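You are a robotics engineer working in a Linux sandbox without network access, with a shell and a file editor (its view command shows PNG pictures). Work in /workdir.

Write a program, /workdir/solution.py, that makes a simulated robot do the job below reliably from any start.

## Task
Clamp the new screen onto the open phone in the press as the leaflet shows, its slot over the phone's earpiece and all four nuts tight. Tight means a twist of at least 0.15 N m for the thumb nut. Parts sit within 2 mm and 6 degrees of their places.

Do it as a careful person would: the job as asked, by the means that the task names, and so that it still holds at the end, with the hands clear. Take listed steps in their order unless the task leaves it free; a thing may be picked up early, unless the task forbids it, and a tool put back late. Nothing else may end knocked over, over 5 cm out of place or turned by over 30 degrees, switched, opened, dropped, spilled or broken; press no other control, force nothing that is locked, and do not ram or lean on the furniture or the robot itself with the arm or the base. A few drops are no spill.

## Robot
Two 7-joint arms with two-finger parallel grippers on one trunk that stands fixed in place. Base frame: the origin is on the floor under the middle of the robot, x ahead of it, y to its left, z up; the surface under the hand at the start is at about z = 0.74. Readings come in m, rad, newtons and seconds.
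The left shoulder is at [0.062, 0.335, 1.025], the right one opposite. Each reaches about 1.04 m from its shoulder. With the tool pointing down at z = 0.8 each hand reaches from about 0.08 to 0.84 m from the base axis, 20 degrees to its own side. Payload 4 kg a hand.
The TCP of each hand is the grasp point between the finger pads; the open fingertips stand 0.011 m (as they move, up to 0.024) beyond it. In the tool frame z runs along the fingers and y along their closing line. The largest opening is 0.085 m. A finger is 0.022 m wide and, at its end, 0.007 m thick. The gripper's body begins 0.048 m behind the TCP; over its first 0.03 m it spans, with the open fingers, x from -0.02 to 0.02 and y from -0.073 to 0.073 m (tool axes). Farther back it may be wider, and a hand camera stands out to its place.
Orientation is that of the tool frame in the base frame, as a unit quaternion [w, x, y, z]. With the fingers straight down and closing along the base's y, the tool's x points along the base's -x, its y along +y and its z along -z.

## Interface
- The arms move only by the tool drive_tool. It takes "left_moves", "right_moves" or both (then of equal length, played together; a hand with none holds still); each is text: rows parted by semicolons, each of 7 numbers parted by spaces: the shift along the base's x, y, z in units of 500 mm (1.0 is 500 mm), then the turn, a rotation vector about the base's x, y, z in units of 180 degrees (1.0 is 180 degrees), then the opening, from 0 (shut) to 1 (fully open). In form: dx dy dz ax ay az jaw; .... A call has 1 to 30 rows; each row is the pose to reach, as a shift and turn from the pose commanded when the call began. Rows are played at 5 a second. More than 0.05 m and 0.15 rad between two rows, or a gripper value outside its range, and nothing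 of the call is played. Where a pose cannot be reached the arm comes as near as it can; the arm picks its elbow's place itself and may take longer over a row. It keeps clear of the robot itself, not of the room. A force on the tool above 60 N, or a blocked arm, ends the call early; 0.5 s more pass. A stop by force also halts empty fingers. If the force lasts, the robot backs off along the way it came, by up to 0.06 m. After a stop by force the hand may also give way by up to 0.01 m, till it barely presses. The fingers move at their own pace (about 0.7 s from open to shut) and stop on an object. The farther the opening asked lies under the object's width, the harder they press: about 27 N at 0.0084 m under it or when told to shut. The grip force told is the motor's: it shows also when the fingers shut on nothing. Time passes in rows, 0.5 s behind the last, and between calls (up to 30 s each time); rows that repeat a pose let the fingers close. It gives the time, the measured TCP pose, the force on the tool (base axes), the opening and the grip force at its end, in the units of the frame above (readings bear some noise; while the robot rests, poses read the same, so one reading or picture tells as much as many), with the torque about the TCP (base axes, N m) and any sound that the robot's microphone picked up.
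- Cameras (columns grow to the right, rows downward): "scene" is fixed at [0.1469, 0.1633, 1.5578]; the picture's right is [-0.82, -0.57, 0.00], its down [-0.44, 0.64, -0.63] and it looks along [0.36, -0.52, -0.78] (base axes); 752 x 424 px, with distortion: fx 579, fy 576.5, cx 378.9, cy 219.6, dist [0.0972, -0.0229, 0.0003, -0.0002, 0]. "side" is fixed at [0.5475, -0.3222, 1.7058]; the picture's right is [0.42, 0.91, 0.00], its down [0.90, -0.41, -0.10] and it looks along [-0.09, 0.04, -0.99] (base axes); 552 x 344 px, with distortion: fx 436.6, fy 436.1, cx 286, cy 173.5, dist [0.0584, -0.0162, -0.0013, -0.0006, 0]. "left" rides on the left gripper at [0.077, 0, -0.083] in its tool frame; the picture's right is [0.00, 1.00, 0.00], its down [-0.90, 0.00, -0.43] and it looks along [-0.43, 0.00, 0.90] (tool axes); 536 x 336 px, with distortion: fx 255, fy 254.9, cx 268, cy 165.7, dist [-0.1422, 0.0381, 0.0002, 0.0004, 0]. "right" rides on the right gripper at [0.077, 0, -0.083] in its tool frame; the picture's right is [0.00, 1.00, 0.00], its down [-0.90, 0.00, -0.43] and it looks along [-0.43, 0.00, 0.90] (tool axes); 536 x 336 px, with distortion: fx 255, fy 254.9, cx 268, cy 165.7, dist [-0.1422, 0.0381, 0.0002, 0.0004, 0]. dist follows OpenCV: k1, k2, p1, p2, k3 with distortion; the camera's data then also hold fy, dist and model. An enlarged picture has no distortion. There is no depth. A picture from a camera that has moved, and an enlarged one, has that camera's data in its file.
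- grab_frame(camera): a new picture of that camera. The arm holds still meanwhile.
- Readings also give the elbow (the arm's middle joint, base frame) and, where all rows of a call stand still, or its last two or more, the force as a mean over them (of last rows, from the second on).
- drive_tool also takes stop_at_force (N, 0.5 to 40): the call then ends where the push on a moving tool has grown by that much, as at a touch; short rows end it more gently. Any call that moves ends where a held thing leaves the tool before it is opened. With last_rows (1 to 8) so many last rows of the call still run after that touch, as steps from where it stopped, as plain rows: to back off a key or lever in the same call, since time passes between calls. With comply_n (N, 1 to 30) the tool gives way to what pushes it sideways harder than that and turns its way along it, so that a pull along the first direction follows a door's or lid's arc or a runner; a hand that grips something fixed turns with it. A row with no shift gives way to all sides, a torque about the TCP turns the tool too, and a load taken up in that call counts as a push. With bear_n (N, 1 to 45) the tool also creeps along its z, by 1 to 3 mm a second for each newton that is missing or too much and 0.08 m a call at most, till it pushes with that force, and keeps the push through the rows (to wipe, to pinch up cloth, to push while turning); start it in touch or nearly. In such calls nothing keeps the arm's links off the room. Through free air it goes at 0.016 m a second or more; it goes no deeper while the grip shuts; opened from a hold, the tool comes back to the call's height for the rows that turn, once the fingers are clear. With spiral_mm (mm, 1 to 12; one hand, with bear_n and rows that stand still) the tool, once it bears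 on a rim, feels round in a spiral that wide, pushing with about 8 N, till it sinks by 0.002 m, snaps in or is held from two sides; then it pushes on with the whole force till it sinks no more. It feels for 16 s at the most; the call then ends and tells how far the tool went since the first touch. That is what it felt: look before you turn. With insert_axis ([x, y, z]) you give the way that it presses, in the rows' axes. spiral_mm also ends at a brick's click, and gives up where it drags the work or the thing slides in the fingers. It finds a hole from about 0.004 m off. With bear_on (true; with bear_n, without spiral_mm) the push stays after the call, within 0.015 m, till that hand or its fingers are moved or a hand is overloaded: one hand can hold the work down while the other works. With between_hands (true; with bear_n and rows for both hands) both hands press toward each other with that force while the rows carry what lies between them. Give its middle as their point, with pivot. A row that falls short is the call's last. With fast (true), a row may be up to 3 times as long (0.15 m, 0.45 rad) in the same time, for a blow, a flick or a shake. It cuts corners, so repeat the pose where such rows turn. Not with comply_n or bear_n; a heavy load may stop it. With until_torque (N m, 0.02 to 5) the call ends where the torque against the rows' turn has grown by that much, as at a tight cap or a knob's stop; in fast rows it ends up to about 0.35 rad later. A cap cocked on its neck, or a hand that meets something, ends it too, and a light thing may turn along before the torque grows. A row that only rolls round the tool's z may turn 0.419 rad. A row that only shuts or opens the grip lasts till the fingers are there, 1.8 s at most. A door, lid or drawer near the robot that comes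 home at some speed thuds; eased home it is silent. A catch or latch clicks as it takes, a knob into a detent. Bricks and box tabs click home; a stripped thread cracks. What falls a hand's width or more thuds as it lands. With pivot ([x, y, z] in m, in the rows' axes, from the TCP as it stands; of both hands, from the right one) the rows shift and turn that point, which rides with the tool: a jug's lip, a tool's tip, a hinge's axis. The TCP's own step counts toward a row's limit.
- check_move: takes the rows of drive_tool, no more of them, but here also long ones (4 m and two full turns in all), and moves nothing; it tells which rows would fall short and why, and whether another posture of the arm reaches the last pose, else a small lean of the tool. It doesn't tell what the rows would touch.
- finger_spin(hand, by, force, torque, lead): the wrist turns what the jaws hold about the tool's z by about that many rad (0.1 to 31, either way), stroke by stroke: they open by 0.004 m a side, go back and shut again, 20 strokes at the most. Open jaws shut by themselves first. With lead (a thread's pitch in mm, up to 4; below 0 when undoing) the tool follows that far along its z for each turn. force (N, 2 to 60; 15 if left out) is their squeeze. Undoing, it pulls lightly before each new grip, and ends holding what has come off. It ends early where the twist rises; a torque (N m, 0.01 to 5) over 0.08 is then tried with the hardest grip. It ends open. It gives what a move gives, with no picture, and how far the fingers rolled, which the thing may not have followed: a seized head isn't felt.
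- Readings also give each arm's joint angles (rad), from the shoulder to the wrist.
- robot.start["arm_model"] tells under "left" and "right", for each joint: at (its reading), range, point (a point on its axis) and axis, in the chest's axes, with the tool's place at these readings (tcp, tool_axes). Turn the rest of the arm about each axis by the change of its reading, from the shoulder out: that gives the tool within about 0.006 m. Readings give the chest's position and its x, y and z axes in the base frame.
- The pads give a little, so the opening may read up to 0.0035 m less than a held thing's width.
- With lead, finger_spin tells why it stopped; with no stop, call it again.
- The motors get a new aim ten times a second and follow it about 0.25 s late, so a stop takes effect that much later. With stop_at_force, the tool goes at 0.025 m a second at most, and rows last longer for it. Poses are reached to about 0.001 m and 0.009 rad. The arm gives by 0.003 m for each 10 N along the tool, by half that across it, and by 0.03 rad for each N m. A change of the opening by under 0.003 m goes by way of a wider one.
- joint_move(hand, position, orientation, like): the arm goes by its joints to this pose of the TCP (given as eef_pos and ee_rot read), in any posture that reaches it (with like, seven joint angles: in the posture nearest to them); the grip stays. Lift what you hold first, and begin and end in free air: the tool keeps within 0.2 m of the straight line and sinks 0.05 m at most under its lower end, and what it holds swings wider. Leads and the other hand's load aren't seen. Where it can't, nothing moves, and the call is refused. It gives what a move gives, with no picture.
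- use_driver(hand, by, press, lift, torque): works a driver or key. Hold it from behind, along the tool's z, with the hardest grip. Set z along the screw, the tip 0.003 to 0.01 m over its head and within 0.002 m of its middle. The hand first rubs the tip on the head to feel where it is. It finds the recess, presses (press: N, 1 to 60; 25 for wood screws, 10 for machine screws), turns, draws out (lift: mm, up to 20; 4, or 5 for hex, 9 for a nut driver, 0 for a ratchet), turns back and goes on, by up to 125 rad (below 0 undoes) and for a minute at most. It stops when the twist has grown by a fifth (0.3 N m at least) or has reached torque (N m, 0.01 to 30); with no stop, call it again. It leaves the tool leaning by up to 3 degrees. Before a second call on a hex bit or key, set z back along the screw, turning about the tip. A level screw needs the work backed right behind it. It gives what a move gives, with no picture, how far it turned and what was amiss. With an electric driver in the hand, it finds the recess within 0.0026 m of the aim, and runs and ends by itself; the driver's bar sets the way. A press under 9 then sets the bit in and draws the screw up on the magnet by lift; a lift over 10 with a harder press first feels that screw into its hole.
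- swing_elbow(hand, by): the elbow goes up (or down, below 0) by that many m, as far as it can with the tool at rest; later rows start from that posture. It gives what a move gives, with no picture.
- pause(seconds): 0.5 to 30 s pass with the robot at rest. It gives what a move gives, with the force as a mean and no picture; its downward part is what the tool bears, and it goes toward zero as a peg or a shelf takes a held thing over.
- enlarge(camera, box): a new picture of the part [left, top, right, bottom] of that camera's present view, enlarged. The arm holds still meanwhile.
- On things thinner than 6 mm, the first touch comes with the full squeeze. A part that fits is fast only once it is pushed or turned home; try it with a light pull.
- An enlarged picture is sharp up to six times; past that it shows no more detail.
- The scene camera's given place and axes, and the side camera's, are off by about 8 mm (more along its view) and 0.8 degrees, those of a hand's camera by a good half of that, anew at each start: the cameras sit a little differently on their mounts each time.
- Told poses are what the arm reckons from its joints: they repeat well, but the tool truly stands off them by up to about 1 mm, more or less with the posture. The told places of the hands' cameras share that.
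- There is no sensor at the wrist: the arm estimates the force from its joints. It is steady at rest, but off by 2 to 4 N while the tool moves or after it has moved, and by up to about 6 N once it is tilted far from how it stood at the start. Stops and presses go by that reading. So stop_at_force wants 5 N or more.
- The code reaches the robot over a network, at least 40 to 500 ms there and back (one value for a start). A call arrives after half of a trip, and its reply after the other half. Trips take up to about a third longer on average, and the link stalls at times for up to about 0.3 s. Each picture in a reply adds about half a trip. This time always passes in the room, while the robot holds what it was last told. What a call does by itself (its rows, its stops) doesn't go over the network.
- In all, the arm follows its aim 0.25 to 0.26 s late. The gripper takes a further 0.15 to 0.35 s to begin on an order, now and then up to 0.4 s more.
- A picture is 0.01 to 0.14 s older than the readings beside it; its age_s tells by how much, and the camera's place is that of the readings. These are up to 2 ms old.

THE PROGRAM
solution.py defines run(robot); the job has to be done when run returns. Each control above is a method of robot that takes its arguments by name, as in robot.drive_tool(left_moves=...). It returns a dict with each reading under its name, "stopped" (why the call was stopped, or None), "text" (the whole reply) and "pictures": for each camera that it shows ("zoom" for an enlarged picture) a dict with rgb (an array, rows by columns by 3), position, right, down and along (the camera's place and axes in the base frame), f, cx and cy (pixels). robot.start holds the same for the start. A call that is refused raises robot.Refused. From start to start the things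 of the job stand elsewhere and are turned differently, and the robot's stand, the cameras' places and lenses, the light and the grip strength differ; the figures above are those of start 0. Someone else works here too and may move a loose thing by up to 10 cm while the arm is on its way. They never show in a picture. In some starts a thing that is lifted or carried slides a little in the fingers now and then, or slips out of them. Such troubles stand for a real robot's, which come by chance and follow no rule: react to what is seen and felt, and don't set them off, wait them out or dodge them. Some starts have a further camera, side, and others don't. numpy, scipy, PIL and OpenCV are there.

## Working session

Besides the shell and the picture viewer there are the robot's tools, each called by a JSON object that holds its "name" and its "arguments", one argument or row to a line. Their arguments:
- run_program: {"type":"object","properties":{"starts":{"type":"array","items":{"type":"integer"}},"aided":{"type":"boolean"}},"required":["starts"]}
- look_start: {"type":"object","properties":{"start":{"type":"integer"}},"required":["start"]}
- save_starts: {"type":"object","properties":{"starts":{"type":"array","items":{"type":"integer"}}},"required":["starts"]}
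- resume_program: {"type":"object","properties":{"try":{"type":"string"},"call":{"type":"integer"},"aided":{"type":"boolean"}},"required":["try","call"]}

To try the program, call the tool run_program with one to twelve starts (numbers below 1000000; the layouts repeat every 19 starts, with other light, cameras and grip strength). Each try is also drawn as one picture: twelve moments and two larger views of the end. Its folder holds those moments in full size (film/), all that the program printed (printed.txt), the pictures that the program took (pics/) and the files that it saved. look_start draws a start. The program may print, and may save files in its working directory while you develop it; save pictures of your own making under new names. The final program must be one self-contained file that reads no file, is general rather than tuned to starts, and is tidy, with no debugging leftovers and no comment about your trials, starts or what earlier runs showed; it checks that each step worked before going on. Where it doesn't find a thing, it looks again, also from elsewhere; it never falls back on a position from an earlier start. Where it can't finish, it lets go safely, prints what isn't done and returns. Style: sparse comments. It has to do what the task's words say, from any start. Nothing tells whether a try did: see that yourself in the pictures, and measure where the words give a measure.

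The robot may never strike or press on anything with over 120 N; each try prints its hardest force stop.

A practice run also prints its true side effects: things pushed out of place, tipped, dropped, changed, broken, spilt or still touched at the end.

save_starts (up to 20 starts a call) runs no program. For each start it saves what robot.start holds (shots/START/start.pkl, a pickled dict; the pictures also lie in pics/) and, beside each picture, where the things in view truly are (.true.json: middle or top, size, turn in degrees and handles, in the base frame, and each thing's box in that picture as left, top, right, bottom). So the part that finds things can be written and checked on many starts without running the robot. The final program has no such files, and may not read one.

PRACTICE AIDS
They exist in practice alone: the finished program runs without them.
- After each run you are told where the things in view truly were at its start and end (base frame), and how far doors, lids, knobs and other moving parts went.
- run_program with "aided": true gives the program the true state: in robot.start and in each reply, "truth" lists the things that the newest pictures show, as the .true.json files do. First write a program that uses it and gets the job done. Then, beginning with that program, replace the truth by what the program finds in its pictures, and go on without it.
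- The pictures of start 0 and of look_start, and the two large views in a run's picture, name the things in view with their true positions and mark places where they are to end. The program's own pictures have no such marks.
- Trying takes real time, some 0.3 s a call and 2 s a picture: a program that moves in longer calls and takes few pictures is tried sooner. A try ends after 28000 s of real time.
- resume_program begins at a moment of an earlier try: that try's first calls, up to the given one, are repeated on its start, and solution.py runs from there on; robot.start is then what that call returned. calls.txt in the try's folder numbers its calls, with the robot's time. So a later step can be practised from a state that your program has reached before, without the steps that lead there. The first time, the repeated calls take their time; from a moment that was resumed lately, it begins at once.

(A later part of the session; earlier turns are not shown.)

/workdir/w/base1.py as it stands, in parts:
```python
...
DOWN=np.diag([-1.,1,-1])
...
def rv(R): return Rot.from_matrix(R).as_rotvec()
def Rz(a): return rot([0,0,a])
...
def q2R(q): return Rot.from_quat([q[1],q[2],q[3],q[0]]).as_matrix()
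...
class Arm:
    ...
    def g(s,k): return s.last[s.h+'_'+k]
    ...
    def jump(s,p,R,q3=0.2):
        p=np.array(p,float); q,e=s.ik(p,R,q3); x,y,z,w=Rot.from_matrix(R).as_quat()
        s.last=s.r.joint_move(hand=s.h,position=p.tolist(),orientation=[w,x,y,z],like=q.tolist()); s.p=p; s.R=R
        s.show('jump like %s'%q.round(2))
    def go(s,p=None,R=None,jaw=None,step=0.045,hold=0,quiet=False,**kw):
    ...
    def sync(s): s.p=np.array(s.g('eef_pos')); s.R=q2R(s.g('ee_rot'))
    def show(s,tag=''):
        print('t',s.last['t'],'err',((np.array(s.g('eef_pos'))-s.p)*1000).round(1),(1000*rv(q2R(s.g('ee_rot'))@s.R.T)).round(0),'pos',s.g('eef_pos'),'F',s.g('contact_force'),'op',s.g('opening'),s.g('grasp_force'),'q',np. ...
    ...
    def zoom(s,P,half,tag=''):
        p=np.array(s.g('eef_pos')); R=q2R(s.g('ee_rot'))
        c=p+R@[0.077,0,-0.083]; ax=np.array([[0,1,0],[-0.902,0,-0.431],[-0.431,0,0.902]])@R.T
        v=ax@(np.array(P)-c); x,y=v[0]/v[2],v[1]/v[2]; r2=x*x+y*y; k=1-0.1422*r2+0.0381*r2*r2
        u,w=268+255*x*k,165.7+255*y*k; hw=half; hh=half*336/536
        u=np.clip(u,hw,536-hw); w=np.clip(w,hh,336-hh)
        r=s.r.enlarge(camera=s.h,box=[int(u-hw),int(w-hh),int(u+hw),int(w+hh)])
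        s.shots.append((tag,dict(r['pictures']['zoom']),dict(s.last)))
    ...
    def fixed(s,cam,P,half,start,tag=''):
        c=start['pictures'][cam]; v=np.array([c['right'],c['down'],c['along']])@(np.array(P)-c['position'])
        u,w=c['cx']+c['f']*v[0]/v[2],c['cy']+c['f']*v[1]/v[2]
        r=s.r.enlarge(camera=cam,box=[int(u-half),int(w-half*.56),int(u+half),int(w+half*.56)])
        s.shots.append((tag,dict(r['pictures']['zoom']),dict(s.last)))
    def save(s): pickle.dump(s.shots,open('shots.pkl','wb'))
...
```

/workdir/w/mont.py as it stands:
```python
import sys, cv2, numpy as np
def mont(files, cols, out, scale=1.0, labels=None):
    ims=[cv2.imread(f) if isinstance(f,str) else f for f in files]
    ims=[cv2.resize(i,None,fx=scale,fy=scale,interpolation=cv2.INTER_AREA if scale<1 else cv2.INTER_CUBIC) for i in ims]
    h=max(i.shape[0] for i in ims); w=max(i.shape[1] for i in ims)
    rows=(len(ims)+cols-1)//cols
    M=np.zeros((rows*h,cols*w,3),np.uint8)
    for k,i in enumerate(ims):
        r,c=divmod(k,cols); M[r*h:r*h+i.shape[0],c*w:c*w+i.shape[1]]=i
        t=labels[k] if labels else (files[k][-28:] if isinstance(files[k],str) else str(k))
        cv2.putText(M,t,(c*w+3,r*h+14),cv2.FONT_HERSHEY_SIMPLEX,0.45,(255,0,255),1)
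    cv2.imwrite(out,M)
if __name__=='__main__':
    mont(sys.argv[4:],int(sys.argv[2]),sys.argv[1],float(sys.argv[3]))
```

```bash
cd /workdir; D=$(ls -d runs/* | tail -1); cat $D/printed.txt | sed 's/ q \[[^]]*\]//; s/jump like.*//' | cut -c1-230; python3 - <<EOF
import pickle,sys
sys.path.insert(0,'w')
from mont import mont
S=pickle.load(open('$D/shots.pkl','rb'))
mont([s[1]['rgb'][:,:,::-1] if s[1]['rgb'].shape[1]<600 else __import__('cv2').resize(s[1]['rgb'][:,:,::-1],(536,300)) for s in S],5,'w/a.png',0.72,[str(i)+s[0] for i,s in enumerate(S)])
EOF
```

```text
t 6.2 err [ 0.7 -1.   0.2] [ 0.  0. -2.] pos [0.3807, 0.419, 1.1002] F [0.5, -0.9, -1.8] op 0.0851 0.1   
t 16.1 err [-0.6  0.2  0.2] [ 0. -2. -3.] pos [0.4595, -0.4463, 0.8502] F [1.2, 0.3, 0.5] op 0.0851 0.0  
fine [[0.2, 0.2, 0.5, 0.0, 0.0, 3.0], [0.2, 0.0, -0.7, 0.0, 0.0, -5.0], [-0.9, 0.2, 0.5, 0.0, 0.0, 5.0], [0.1, 0.1, -0.8, 0.0, 0.0, -5.0], [0.7, -1.0, 0.2, 0.0, 0.0, 5.0]]
t 23.4 err [-0.3  0.3  0.6] [-0.  2. -4.] pos [0.4594, -0.4457, 0.7723] F [0.4, -0.1, 1.5] op 0.0581 24.0   
t 24.5 err [0.3 0.  0.3] [-0.  2. -5.] pos [0.4604, -0.4465, 0.8503] F [-0.5, 1.2, -1.6] op 0.0581 24.2   
t 26.6 err [ 0.3  0.3 -0.6] [0. 0. 0.] pos [0.5716, -0.304, 0.8381] F [0.5, -1.1, 0.8] op 0.0581 23.9  
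fine [[0.3, 0.2, 0.7, 0.0, 0.0, -0.0], [-0.3, 0.1, -1.2, 0.0, 0.0, -0.0], [-0.1, 0.3, 0.1, 0.0, 0.0, -0.0], [0.2, -0.8, 0.2, 0.0, 0.0, -0.0], [-0.3, 0.1, 0.2, 0.0, 0.0, -0.0]]
t 33.4 err [0. 0. 0.] [0. 0. 0.] pos [0.5715, -0.3046, 0.7797] F [0.2, 0.6, 1.1] op 0.0581 23.6 stopped in row 5 (right hand): the force on the tool changed by as much as was asked; the commanded pose now lies on the row's line, a
pad tip above plate 0.006632266229458339
t 35.1 err [0. 0. 0.] [0. 0. 0.] pos [0.5715, -0.3046, 0.7797] F [-0.7, 0.7, 0.9] op 0.068 0.0   
t 36.2 err [0.5 0.3 0.7] [ 0. -2.  0.] pos [0.5718, -0.304, 0.8394] F [2.0, -0.1, -0.2] op 0.068 0.1   
t 43.8 err [-0.3 -0.7 -0.1] [-3. -4. -2.] pos [0.5059, -0.0573, 0.8499] F [-0.4, -1.4, 1.0] op 0.068 0.0  
fine [[-0.2, 0.4, 0.1, 4.0, 1.0, 2.0], [0.4, -0.3, 0.2, -4.0, -1.0, 2.0], [0.4, -0.2, 0.3, -4.0, -1.0, 2.0], [-0.6, 0.3, -0.6, 4.0, 1.0, -8.0], [-0.4, -0.5, 0.2, 6.0, -1.0, 2.0]]
t 52.1 err [-0.3 -0.1 -0.2] [ 0. -0.  2.] pos [0.5059, -0.0565, 0.7625] F [2.5, -0.6, 0.1] op 0.0581 25.0   
t 53.0 err [-0.1  0.   0.8] [-2.  0. -2.] pos [0.5061, -0.0566, 0.8508] F [0.8, 0.5, -1.1] op 0.0581 24.9   
t 60.5 err [0.2 0.3 0.1] [-2.  2.  6.] pos [0.5715, -0.304, 0.8388] F [-0.9, 1.2, -0.9] op 0.0581 24.9  
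fine [[-0.1, -0.4, 0.3, 2.0, -2.0, -6.0], [-0.3, 0.7, -0.8, 2.0, -2.0, 4.0], [0.0, 0.0, 0.5, -8.0, 6.0, 4.0], [0.7, -0.3, 0.1, 2.0, -2.0, -6.0], [-0.1, -0.2, 0.5, 2.0, -2.0, 4.0]]
t 67.8 err [0. 0. 0.] [0. 0. 0.] pos [0.5708, -0.3042, 0.7804] F [-1.8, 0.1, 1.0] op 0.0581 24.6 stopped in row 8 (right hand): the force on the tool changed by as much as was asked; the commanded pose now lies on the row's line, 
phone tip above plate 0.007332266229458373
t 69.3 err [1.  0.2 0.4] [0. 0. 0.] pos [0.5718, -0.304, 0.7808] F [-0.6, 0.7, 1.5] op 0.0683 0.1   
t 70.2 err [0.9 0.1 0.6] [-0. -2.  0.] pos [0.5722, -0.3042, 0.8393] F [-1.1, -0.2, 0.3] op 0.0683 0.0   
t 71.8 err [ 0.  -0.4 -0.2] [0. 4. 5.] pos [0.6123, -0.4464, 0.8498] F [-0.3, 1.5, -0.1] op 0.0683 0.0  
fine [[0.3, 0.0, -0.1, 0.0, 0.0, 1.0], [0.3, 0.0, 0.3, 0.0, 0.0, 1.0], [-0.5, 0.0, 0.2, 0.0, 0.0, 1.0], [-0.6, 0.0, -0.1, 0.0, 0.0, 1.0], [0.5, 0.0, -0.1, 0.0, 0.0, 1.0]]
t 79.6 err [ 0.   0.1 -0.2] [ 0.  0. -0.] pos [0.6118, -0.4459, 0.7727] F [0.7, 1.0, 0.0] op 0.0548 24.0   
t 81.1 err [0. 0. 0.] [0. 0. 0.] pos [0.6122, -0.4463, 0.8511] F [0.6, -0.8, -1.2] op 0.0485 0.1 stopped in row 2 (right hand): the held thing left the tool; the commanded pose is now the measured one  ['stopped in row 2 (right ha
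t 81.9 err [  41.  -141.8   12.3] [ -0.  -2. -34.] pos [0.6123, -0.4461, 0.851] F [0.2, -1.0, -0.4] op 0.0505 0.1 stopped (right hand): the held thing left the tool; the commanded pose is now the measured one 
fine [[-40.6, 142.1, -12.0, 0.0, 0.0, 34.0], [0.0, 0.0, -0.2, -4.0, 4.0, -0.0], [-0.1, 0.0, -0.1, 8.0, -4.0, -0.0], [-0.3, -0.4, -0.1, -4.0, 4.0, -0.0], [-0.2, 0.6, 0.2, -2.0, -6.0, -0.0]]
t 89.7 err [0. 0. 0.] [0. 0. 0.] pos [0.5716, -0.3046, 0.7877] F [0.1, 0.6, 1.5] op 0.0505 0.1 stopped in row 8 (right hand): the force on the tool changed by as much as was asked; the commanded pose now lies on the row's line, as
screen tip above plate 0.01397923653815314
t 91.1 err [0. 0. 0.] [0. 0. 0.] pos [0.5716, -0.3046, 0.7877] F [0.6, 1.0, 2.0] op 0.0657 0.1   
t 92.1 err [-0.7  0.1  0.2] [-0. -2. -0.] pos [0.5706, -0.3042, 0.8389] F [1.1, 0.0, -1.4] op 0.0657 0.1   
t 95.5 err [ 0.1  0.  -0.1] [-2. -1.  1.] pos [0.4421, -0.29, 0.8499] F [1.4, 0.3, -0.8] op 0.0657 0.2  
fine [[-0.2, -0.1, 0.0, 2.0, 1.0, -1.0]]
t 99.5 err [0.2 0.1 0.2] [-2. -1.  1.] pos [0.4422, -0.2899, 0.7685] F [0.7, -0.3, 0.9] op 0.0182 41.5   
t 100.4 err [-0.3  0.4 -0.3] [ 0.  0. -2.] pos [0.4417, -0.2896, 0.8497] F [-0.5, 1.4, -2.2] op 0.0182 42.0   
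t 102.9 err [ 0.4 -0.1  0.2] [ 3. -0. -1.] pos [0.6059, -0.3044, 0.8389] F [-2.5, 0.6, -2.1] op 0.0182 41.8  
fine [[-0.1, 0.3, -0.3, -3.0, 0.0, 1.0], [0.0, 0.3, -0.1, -3.0, 0.0, 1.0], [0.0, -1.1, -0.1, 7.0, 1.0, 1.0], [-0.1, 0.2, 0.2, -3.0, 0.0, -7.0], [0.0, 0.2, 0.5, -3.0, 0.0, 1.0]]
t 109.5 err [0. 0. 0.] [0. 0. 0.] pos [0.605, -0.304, 0.8103] F [-0.8, 0.5, 1.2] op 0.0182 41.5 stopped in row 6 (right hand): the force on the tool changed by as much as was asked; the commanded pose now lies on the row's line, a
bar tip above plate 0.03226098791178089
t 110.9 err [ 0.3 -0.7  0.2] [0. 0. 0.] pos [0.6053, -0.3047, 0.8105] F [1.1, 0.5, 0.4] op 0.0281 0.1   
t 111.7 err [ 0.2 -1.2  0.1] [0. 0. 0.] pos [0.6057, -0.3055, 0.8388] F [0.7, 0.3, -1.1] op 0.0281 0.0   
t 113.4 err [ 0.1  0.3 -0.3] [-1. -1.  4.] pos [0.6381, -0.1732, 0.8497] F [0.5, -0.5, 0.9] op 0.0281 0.2  
fine [[-0.1, -0.3, -0.1, 4.0, 1.0, -1.0], [0.0, -0.2, 0.0, -6.0, 0.0, -1.0], [-0.5, 0.7, -0.1, 4.0, 1.0, 6.0], [0.5, -0.2, -0.1, -6.0, 0.0, -4.0], [-0.2, -0.1, 0.4, 1.0, -4.0, -1.0]]
t 122.2 err [0.3 0.4 0.1] [ 1. -1.  3.] pos [0.6382, -0.1731, 0.7683] F [0.4, -1.4, -0.7] op 0.0182 41.8   
t 123.3 err [-0.1 -0.5  0. ] [-1.  1.  1.] pos [0.6379, -0.174, 0.85] F [-1.9, -0.2, 0.6] op 0.0182 41.6   
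t 125.3 err [ 0.  -0.2  0.1] [4. 4. 1.] pos [0.5371, -0.3045, 0.8388] F [1.9, 2.2, -1.7] op 0.0182 42.1  
fine [[0.4, 0.2, 0.1, -3.0, -3.0, -1.0], [-0.8, -0.1, -0.1, 4.0, 7.0, -3.0], [0.1, -0.2, -0.1, -4.0, -4.0, 7.0], [0.1, -0.1, 0.2, 7.0, -1.0, -3.0], [0.3, -0.2, -0.4, -3.0, 6.0, -3.0]]
t 134.2 err [0. 0. 0.] [0. 0. 0.] pos [0.5369, -0.3047, 0.7911] F [-0.1, -0.2, 1.8] op 0.0182 42.3 stopped in row 15 (right hand): the force on the tool changed by as much as was asked; the commanded pose now lies on the row's lin
bar tip above plate 0.013060987911780897
t 135.6 err [ 0.  -0.1  0. ] [0. 0. 0.] pos [0.5369, -0.3048, 0.7911] F [0.3, 0.2, 1.2] op 0.0281 0.0   
t 136.6 err [-0.4  0.2 -0.2] [0. 0. 0.] pos [0.5367, -0.3041, 0.8385] F [0.2, -0.2, -0.1] op 0.0281 0.1   
t 142.6 err [0.1 0.5 0.2] [ 0.  0. -2.] pos [0.554, -0.164, 0.8502] F [0.6, -0.1, -0.1] op 0.0281 0.1  
fine [[0.4, 0.4, -0.1, 0.0, 0.0, 2.0], [-0.5, -0.4, 0.4, 0.0, 0.0, 2.0], [-0.3, 0.0, -0.5, 0.0, 0.0, 2.0], [0.1, -0.2, 0.6, 0.0, 0.0, -8.0], [0.2, -0.1, -0.3, 0.0, 0.0, 2.0]]
t 150.9 err [ 0.   0.2 -0.6] [ 0.  0. -0.] pos [0.5536, -0.1645, 0.7685] F [-1.1, 0.1, 1.0] op 0.0238 24.0   
t 151.8 err [-0.8 -0.1 -0.2] [ 0.  0. -2.] pos [0.5531, -0.1646, 0.8498] F [1.6, -0.3, -1.4] op 0.0238 24.0   
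t 153.2 err [-0.3 -0.3  0.3] [ 2. -0. -2.] pos [0.5368, -0.2624, 0.839] F [0.1, 2.3, 1.5] op 0.0238 23.9  
fine [[0.1, 0.1, -0.1, 0.0, 0.0, 2.0]]
t 156.8 err [0. 0. 0.] [0. 0. 0.] pos [0.5367, -0.2627, 0.8118] F [2.3, -0.7, 0.9] op 0.0238 24.1 stopped in row 10 (right hand): the force on the tool changed by as much as was asked; the commanded pose now lies on the row's line
nut tip above plate 0.03405719076393898
```

View /workdir/w/a.png

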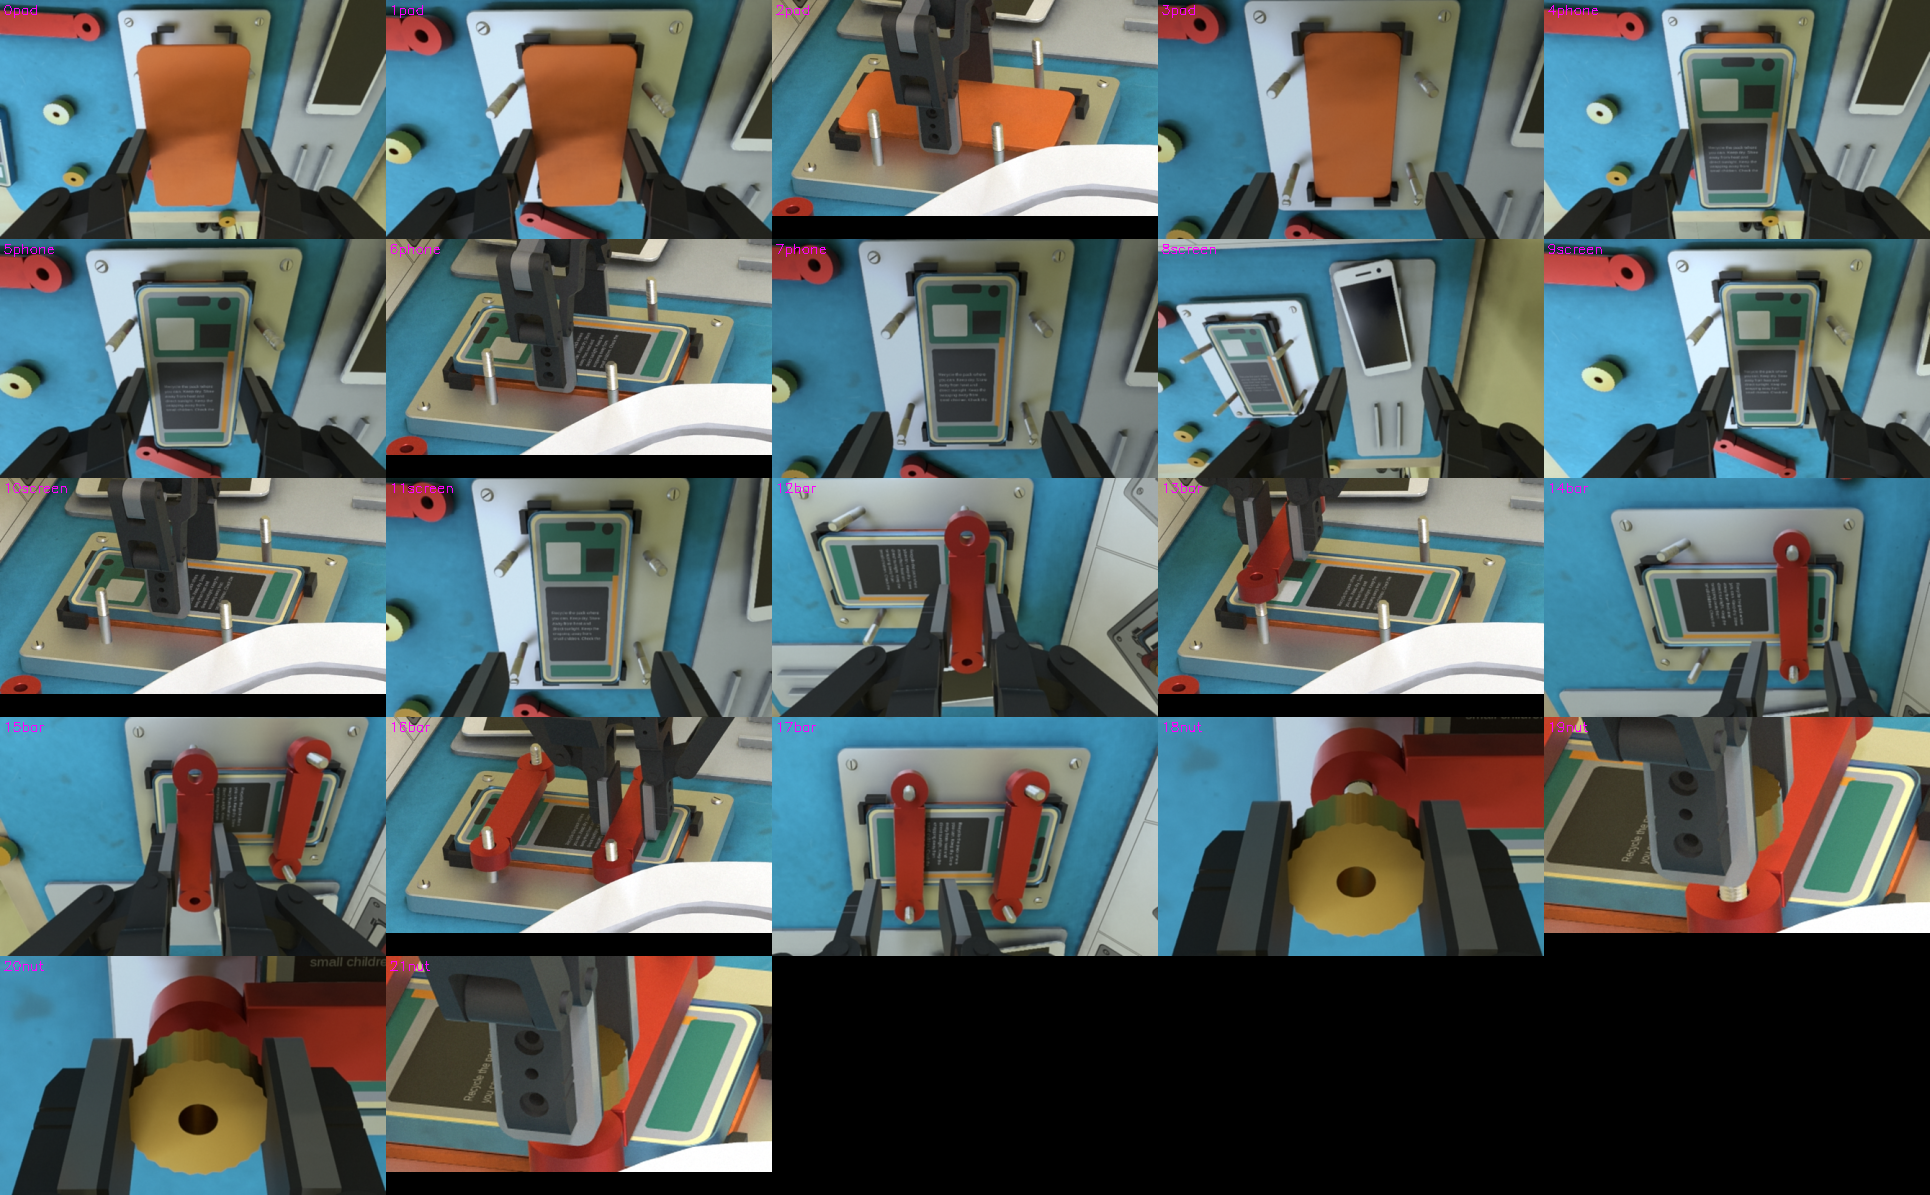

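```bash
cd /workdir; cat w/base1.py > solution.py; cat >> solution.py <<'EOF'
def run(robot):
    a=Arm(robot,'right')
    P=np.array([0.5,-0.35,0.9]); R=Rz(np.pi)@DOWN
    a.jump(P,R,0.3)
    def rd(): return ((np.array(a.g('eef_pos'))-P)*1000).round(1).tolist()+(1000*rv(q2R(a.g('ee_rot'))@R.T)).round(0).tolist()
    print('x steps')
    for k in range(14):
        a.go(P+[0.0002*k,0,0],R,quiet=True); print(round(.2*k,1),rd())
    print('back')
    for k in range(13,5,-1):
        a.go(P+[0.0002*k,0,0],R,quiet=True); print(round(.2*k,1),rd())
    print('yaw steps')
    for k in range(10):
        a.go(P,Rz(0.002*k)@R,quiet=True); print(2*k,rd())
    print('from afar')
    for k in range(10):
        a.go(P+[0.004,0.004,0.004],R,quiet=True); a.go(P+[0.0002*k,0,0],R,quiet=True); print(round(.2*k,1),rd())
    print('slow')
    for k in range(6):
        a.go(P+[0.004,0.004,0.004],R,quiet=True); a.go(P+[0.0002*k,0,0],R,quiet=True,step=0.0007,hold=3); print(round(.2*k,1),rd())
    print('still')
    for k in range(3):
        a.go(hold=4,quiet=True); print(rd())
EOF
```

```text
(no output)
```

{"name": "run_program", "arguments": {
  "starts": [9]
}}

```text
start 9: the program ran to its end; ended at 76 s after 68 calls; force stops 0; side effects: none; picture: runs/008_start9/film.png
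truly, at the start (base frame, m): press pad middle [0.459, -0.447, 0.755], turned -88.0 degrees; open phone middle [0.505, -0.057, 0.746], turned 72.0 degrees; new screen middle [0.611, -0.447, 0.754], turned -92.0 degrees; pressure bar middle [0.637, -0.174, 0.748], turned 87.0 degrees; pressure bar middle [0.441, -0.291, 0.748], turned -126.0 degrees; thumb nut middle [0.46, -0.156, 0.749], turned 69.0 degrees; thumb nut middle [0.4, -0.145, 0.749], turned -169.0 degrees; thumb nut middle [0.368, -0.353, 0.747], turned -16.0 degrees; thumb nut middle [0.553, -0.165, 0.749], turned 174.0 degrees; yellow patch lead middle [0.488, 0.025, 0.742]; white patch lead middle [0.489, 0.133, 0.742]; yellow usb plug middle [0.607, 0.003, 0.744], turned -90.0 degrees; long parts mat middle [0.535, -0.447, 0.747], turned -90.0 degrees; yellow barrel plug middle [0.608, 0.047, 0.745], turned -90.0 degrees; white usb plug middle [0.607, 0.111, 0.744], turned -90.0 degrees; blue patch lead middle [0.488, 0.241, 0.743]
truly, at the end (base frame, m): press pad middle [0.459, -0.447, 0.755], turned -88.0 degrees; open phone middle [0.505, -0.057, 0.746], turned 72.0 degrees; new screen middle [0.611, -0.447, 0.754], turned -92.0 degrees; pressure bar middle [0.637, -0.174, 0.748], turned 87.0 degrees; pressure bar middle [0.441, -0.291, 0.748], turned -126.0 degrees; thumb nut middle [0.46, -0.156, 0.749], turned 69.0 degrees; thumb nut middle [0.4, -0.145, 0.749], turned -169.0 degrees; thumb nut middle [0.368, -0.353, 0.747], turned -16.0 degrees; thumb nut middle [0.553, -0.165, 0.749], turned 174.0 degrees; long parts mat middle [0.535, -0.447, 0.747], turned -90.0 degrees; leaflet middle [0.791, -0.29, 0.875], turned -90.0 degrees; yellow patch lead middle [0.488, 0.025, 0.742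]; white patch lead middle [0.489, 0.133, 0.742]; yellow usb plug middle [0.607, 0.003, 0.744], turned -90.0 degrees; yellow barrel plug middle [0.608, 0.047, 0.745], turned -90.0 degrees; white usb plug middle [0.607, 0.111, 0.744], turned -90.0 degrees
t 8.8 err [0.  0.3 0.1] [ 0.  2. -4.] pos [0.5, -0.3497, 0.9001] F [-0.4, -0.4, 1.6] op 0.0851 0.0 q [ 0.15  0.48  0.28  1.76 -0.16  0.93  0.2 ]  jump like [ 0.16  0.48  0.3   1.76 -0.17  0.93  0.21] 
x steps
0.0 [0.0, 0.2, 0.3, 0.0, 2.0, -4.0]
0.2 [0.0, 0.3, 0.3, 0.0, 2.0, -4.0]
0.4 [0.0, 0.3, 0.3, 0.0, 2.0, -4.0]
0.6 [0.0, 0.2, 0.3, 0.0, 2.0, -4.0]
0.8 [0.0, 0.3, 0.3, 0.0, 2.0, -4.0]
1.0 [1.2, 0.3, 0.1, 0.0, 4.0, -4.0]
1.2 [1.2, 0.3, 0.0, 0.0, 4.0, -4.0]
1.4 [1.2, 0.3, 0.1, 0.0, 4.0, -4.0]
1.6 [1.2, 0.3, 0.1, 0.0, 4.0, -4.0]
1.8 [1.2, 0.3, 0.1, 0.0, 4.0, -4.0]
2.0 [2.1, 0.6, 0.3, 0.0, 4.0, -4.0]
2.2 [2.1, 0.6, 0.2, 0.0, 4.0, -4.0]
2.4 [2.1, 0.6, 0.3, 0.0, 4.0, -4.0]
2.6 [2.1, 0.6, 0.3, 0.0, 4.0, -4.0]
back
2.6 [2.1, 0.6, 0.3, 0.0, 4.0, -4.0]
2.4 [2.1, 0.6, 0.3, 0.0, 4.0, -4.0]
2.2 [2.1, 0.6, 0.3, 0.0, 4.0, -4.0]
2.0 [2.1, 0.6, 0.3, 0.0, 4.0, -4.0]
1.8 [2.1, 0.6, 0.3, 0.0, 4.0, -4.0]
1.6 [1.1, 0.2, 0.2, 0.0, 4.0, -4.0]
1.4 [1.0, 0.2, 0.3, 0.0, 4.0, -4.0]
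1.2 [1.0, 0.2, 0.3, 0.0, 4.0, -4.0]
yaw steps
0 [0.2, 0.1, 0.3, 0.0, 4.0, -4.0]
2 [0.3, 0.1, 0.3, 0.0, 4.0, -4.0]
4 [0.3, 0.1, 0.3, 0.0, 4.0, 6.0]
6 [0.3, 0.1, 0.3, 0.0, 4.0, 6.0]
8 [0.3, 0.1, 0.3, 0.0, 4.0, 6.0]
10 [0.3, 0.1, 0.3, 0.0, 4.0, 6.0]
12 [0.3, 0.1, 0.3, 0.0, 4.0, 14.0]
14 [0.3, 0.1, 0.3, 0.0, 4.0, 14.0]
16 [0.3, 0.1, 0.3, 0.0, 4.0, 14.0]
18 [0.3, 0.1, 0.3, 0.0, 4.0, 14.0]
from afar
0.0 [0.2, 0.1, 0.3, 2.0, 2.0, 0.0]
0.2 [0.3, 0.0, 0.2, 2.0, 2.0, 0.0]
0.4 [0.4, 0.1, 0.3, 2.0, 2.0, 0.0]
0.6 [0.6, 0.3, -0.3, 2.0, 4.0, 0.0]
0.8 [0.9, 0.4, -0.6, 2.0, 4.0, 0.0]
1.0 [1.0, -0.1, -0.4, 2.0, 4.0, 0.0]
1.2 [1.2, -0.5, -0.2, 2.0, 2.0, 0.0]
1.4 [1.3, 0.3, 0.2, 2.0, 2.0, 0.0]
1.6 [1.7, 0.4, 0.0, 2.0, 4.0, 0.0]
1.8 [1.7, 0.1, -0.3, 2.0, 4.0, 0.0]
slow
0.0 [-0.1, 0.3, -0.1, 2.0, 2.0, 0.0]
0.2 [0.4, 0.0, 0.2, 2.0, 2.0, 0.0]
0.4 [0.7, -0.1, 0.0, 2.0, 2.0, 0.0]
0.6 [1.0, 0.4, 0.1, 2.0, 4.0, 0.0]
0.8 [0.7, 0.5, -0.5, 2.0, 4.0, 0.0]
1.0 [1.2, 0.4, 0.5, 2.0, 2.0, 0.0]
still
[1.2, 0.4, 0.5, 2.0, 2.0, 0.0]
[1.2, 0.4, 0.5, 2.0, 2.0, 0.0]
[1.2, 0.4, 0.5, 2.0, 2.0, 0.0]
```

```bash
cd /workdir; tail -5 runs/007_start9/calls.txt; grep -n "" runs/007_start9/calls.txt | sed -n 48,64p; cat w/base1.py > solution.py; cat >> solution.py <<'EOF'
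C=np.array([0.5713,-0.3043,0.7537])
def run(robot):
    st=pickle.load(open('/workdir/shots/9/start.pkl','rb'))
    a=Arm(robot,'right',st); a.jaw=(0.0245-0.006)/0.085
    P=C+[-0.0342,0.0422,0]
    for by,kw in ((3,{}),(10,{}),(31,dict(torque=0.2)),(31,dict(torque=0.2))):
        a.last=robot.finger_spin(hand='right',by=by,lead=1.0,**kw); a.sync(); a.show()
        a.zoom(a.p-[0,0,.02],70,'nut'); a.fixed('scene',P+[0,0,.03],25,st,'nut')
    a.save()
EOF
```

```text
117 154.2 s enlarge
118 154.3 s enlarge
119 156.8 s drive_tool
120 156.9 s enlarge
121 156.9 s enlarge
48:48 74.3 s drive_tool
49:49 75.2 s drive_tool
50:50 76.2 s drive_tool
51:51 77.1 s drive_tool
52:52 78.1 s drive_tool
53:53 79.6 s drive_tool
54:54 81.1 s drive_tool
55:55 81.9 s joint_move
56:56 81.9 s enlarge
57:57 82.9 s drive_tool
58:58 84.6 s drive_tool
59:59 85.6 s drive_tool
60:60 86.5 s drive_tool
61:61 87.5 s drive_tool
62:62 87.5 s enlarge
63:63 89.7 s drive_tool
64:64 89.8 s enlarge
```

{"name": "resume_program", "arguments": {
  "try": "runs/007_start9",
  "call": 119
}}

```text
start 9: the program ran to its end; ended at 357 s after 12 calls; force stops 0; side effects: none; picture: runs/009_start9/film.png
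truly, at the start (base frame, m): press pad middle [0.459, -0.447, 0.755], turned -88.0 degrees; open phone middle [0.505, -0.057, 0.746], turned 72.0 degrees; new screen middle [0.611, -0.447, 0.754], turned -92.0 degrees; pressure bar middle [0.637, -0.174, 0.748], turned 87.0 degrees; pressure bar middle [0.441, -0.291, 0.748], turned -126.0 degrees; thumb nut middle [0.46, -0.156, 0.749], turned 69.0 degrees; thumb nut middle [0.4, -0.145, 0.749], turned -169.0 degrees; thumb nut middle [0.368, -0.353, 0.747], turned -16.0 degrees; thumb nut middle [0.553, -0.165, 0.749], turned 174.0 degrees; yellow patch lead middle [0.488, 0.025, 0.742]; white patch lead middle [0.489, 0.133, 0.742]; yellow usb plug middle [0.607, 0.003, 0.744], turned -90.0 degrees; long parts mat middle [0.535, -0.447, 0.747], turned -90.0 degrees; yellow barrel plug middle [0.608, 0.047, 0.745], turned -90.0 degrees; white usb plug middle [0.607, 0.111, 0.744], turned -90.0 degrees; blue patch lead middle [0.488, 0.241, 0.743]
truly, at the end (base frame, m): press pad middle [0.57, -0.305, 0.756], turned -90.0 degrees; open phone middle [0.57, -0.305, 0.762], turned -90.0 degrees; new screen middle [0.619, -0.439, 0.754], turned -80.0 degrees; pressure bar middle [0.536, -0.305, 0.771], turned 90.0 degrees; pressure bar middle [0.604, -0.305, 0.771], turned -89.0 degrees; thumb nut middle [0.46, -0.156, 0.749], turned 69.0 degrees; thumb nut middle [0.4, -0.145, 0.749], turned -169.0 degrees; thumb nut middle [0.368, -0.353, 0.747], turned -16.0 degrees; thumb nut middle [0.536, -0.263, 0.785], turned 165.0 degrees; long parts mat middle [0.535, -0.447, 0.747], turned -90.0 degrees; leaflet middle [0.791, -0.29, 0.875], turned -90.0 degrees; yellow usb plug middle [0.607, 0.003, 0.744], turned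 -90.0 degrees; yellow patch lead middle [0.488, 0.025, 0.742]; yellow barrel plug middle [0.608, 0.047, 0.745], turned -90.0 degrees; white usb plug middle [0.607, 0.111, 0.744], turned -90.0 degrees; white patch lead middle [0.489, 0.133, 0.742]
t 165.7 err [0. 0. 0.] [0. 0. 0.] pos [0.5359, -0.2622, 0.8109] F [0.5, 0.4, 1.1] op 0.037 0.0 q [ 0.68  0.84  0.89  1.73 -0.78  0.96 -2.48]   ['fingers rolled: 3.002', 'strokes: 2']
t 222.3 err [0. 0. 0.] [0. 0. 0.] pos [0.5363, -0.2626, 0.8093] F [-0.4, 1.0, -1.2] op 0.037 0.0 q [ 0.24  0.7   0.16  1.7  -0.14  0.77 -0.45]   ['fingers rolled: 10.001', 'strokes: 5']
t 284.5 err [0. 0. 0.] [0. 0. 0.] pos [0.5364, -0.2629, 0.8068] F [-0.2, 0.3, 0.6] op 0.036 0.1 q [ 0.67  0.84  0.89  1.74 -0.8   0.96 -2.85]   ['fingers rolled: 15.533', 'strokes: 6']
t 356.7 err [0. 0. 0.] [0. 0. 0.] pos [0.5367, -0.2631, 0.8038] F [0.2, 0.9, -0.2] op 0.0356 0.1 q [ 0.68  0.85  0.9   1.74 -0.81  0.95 -2.86]   ['fingers rolled: 15.708', 'strokes: 6']
```

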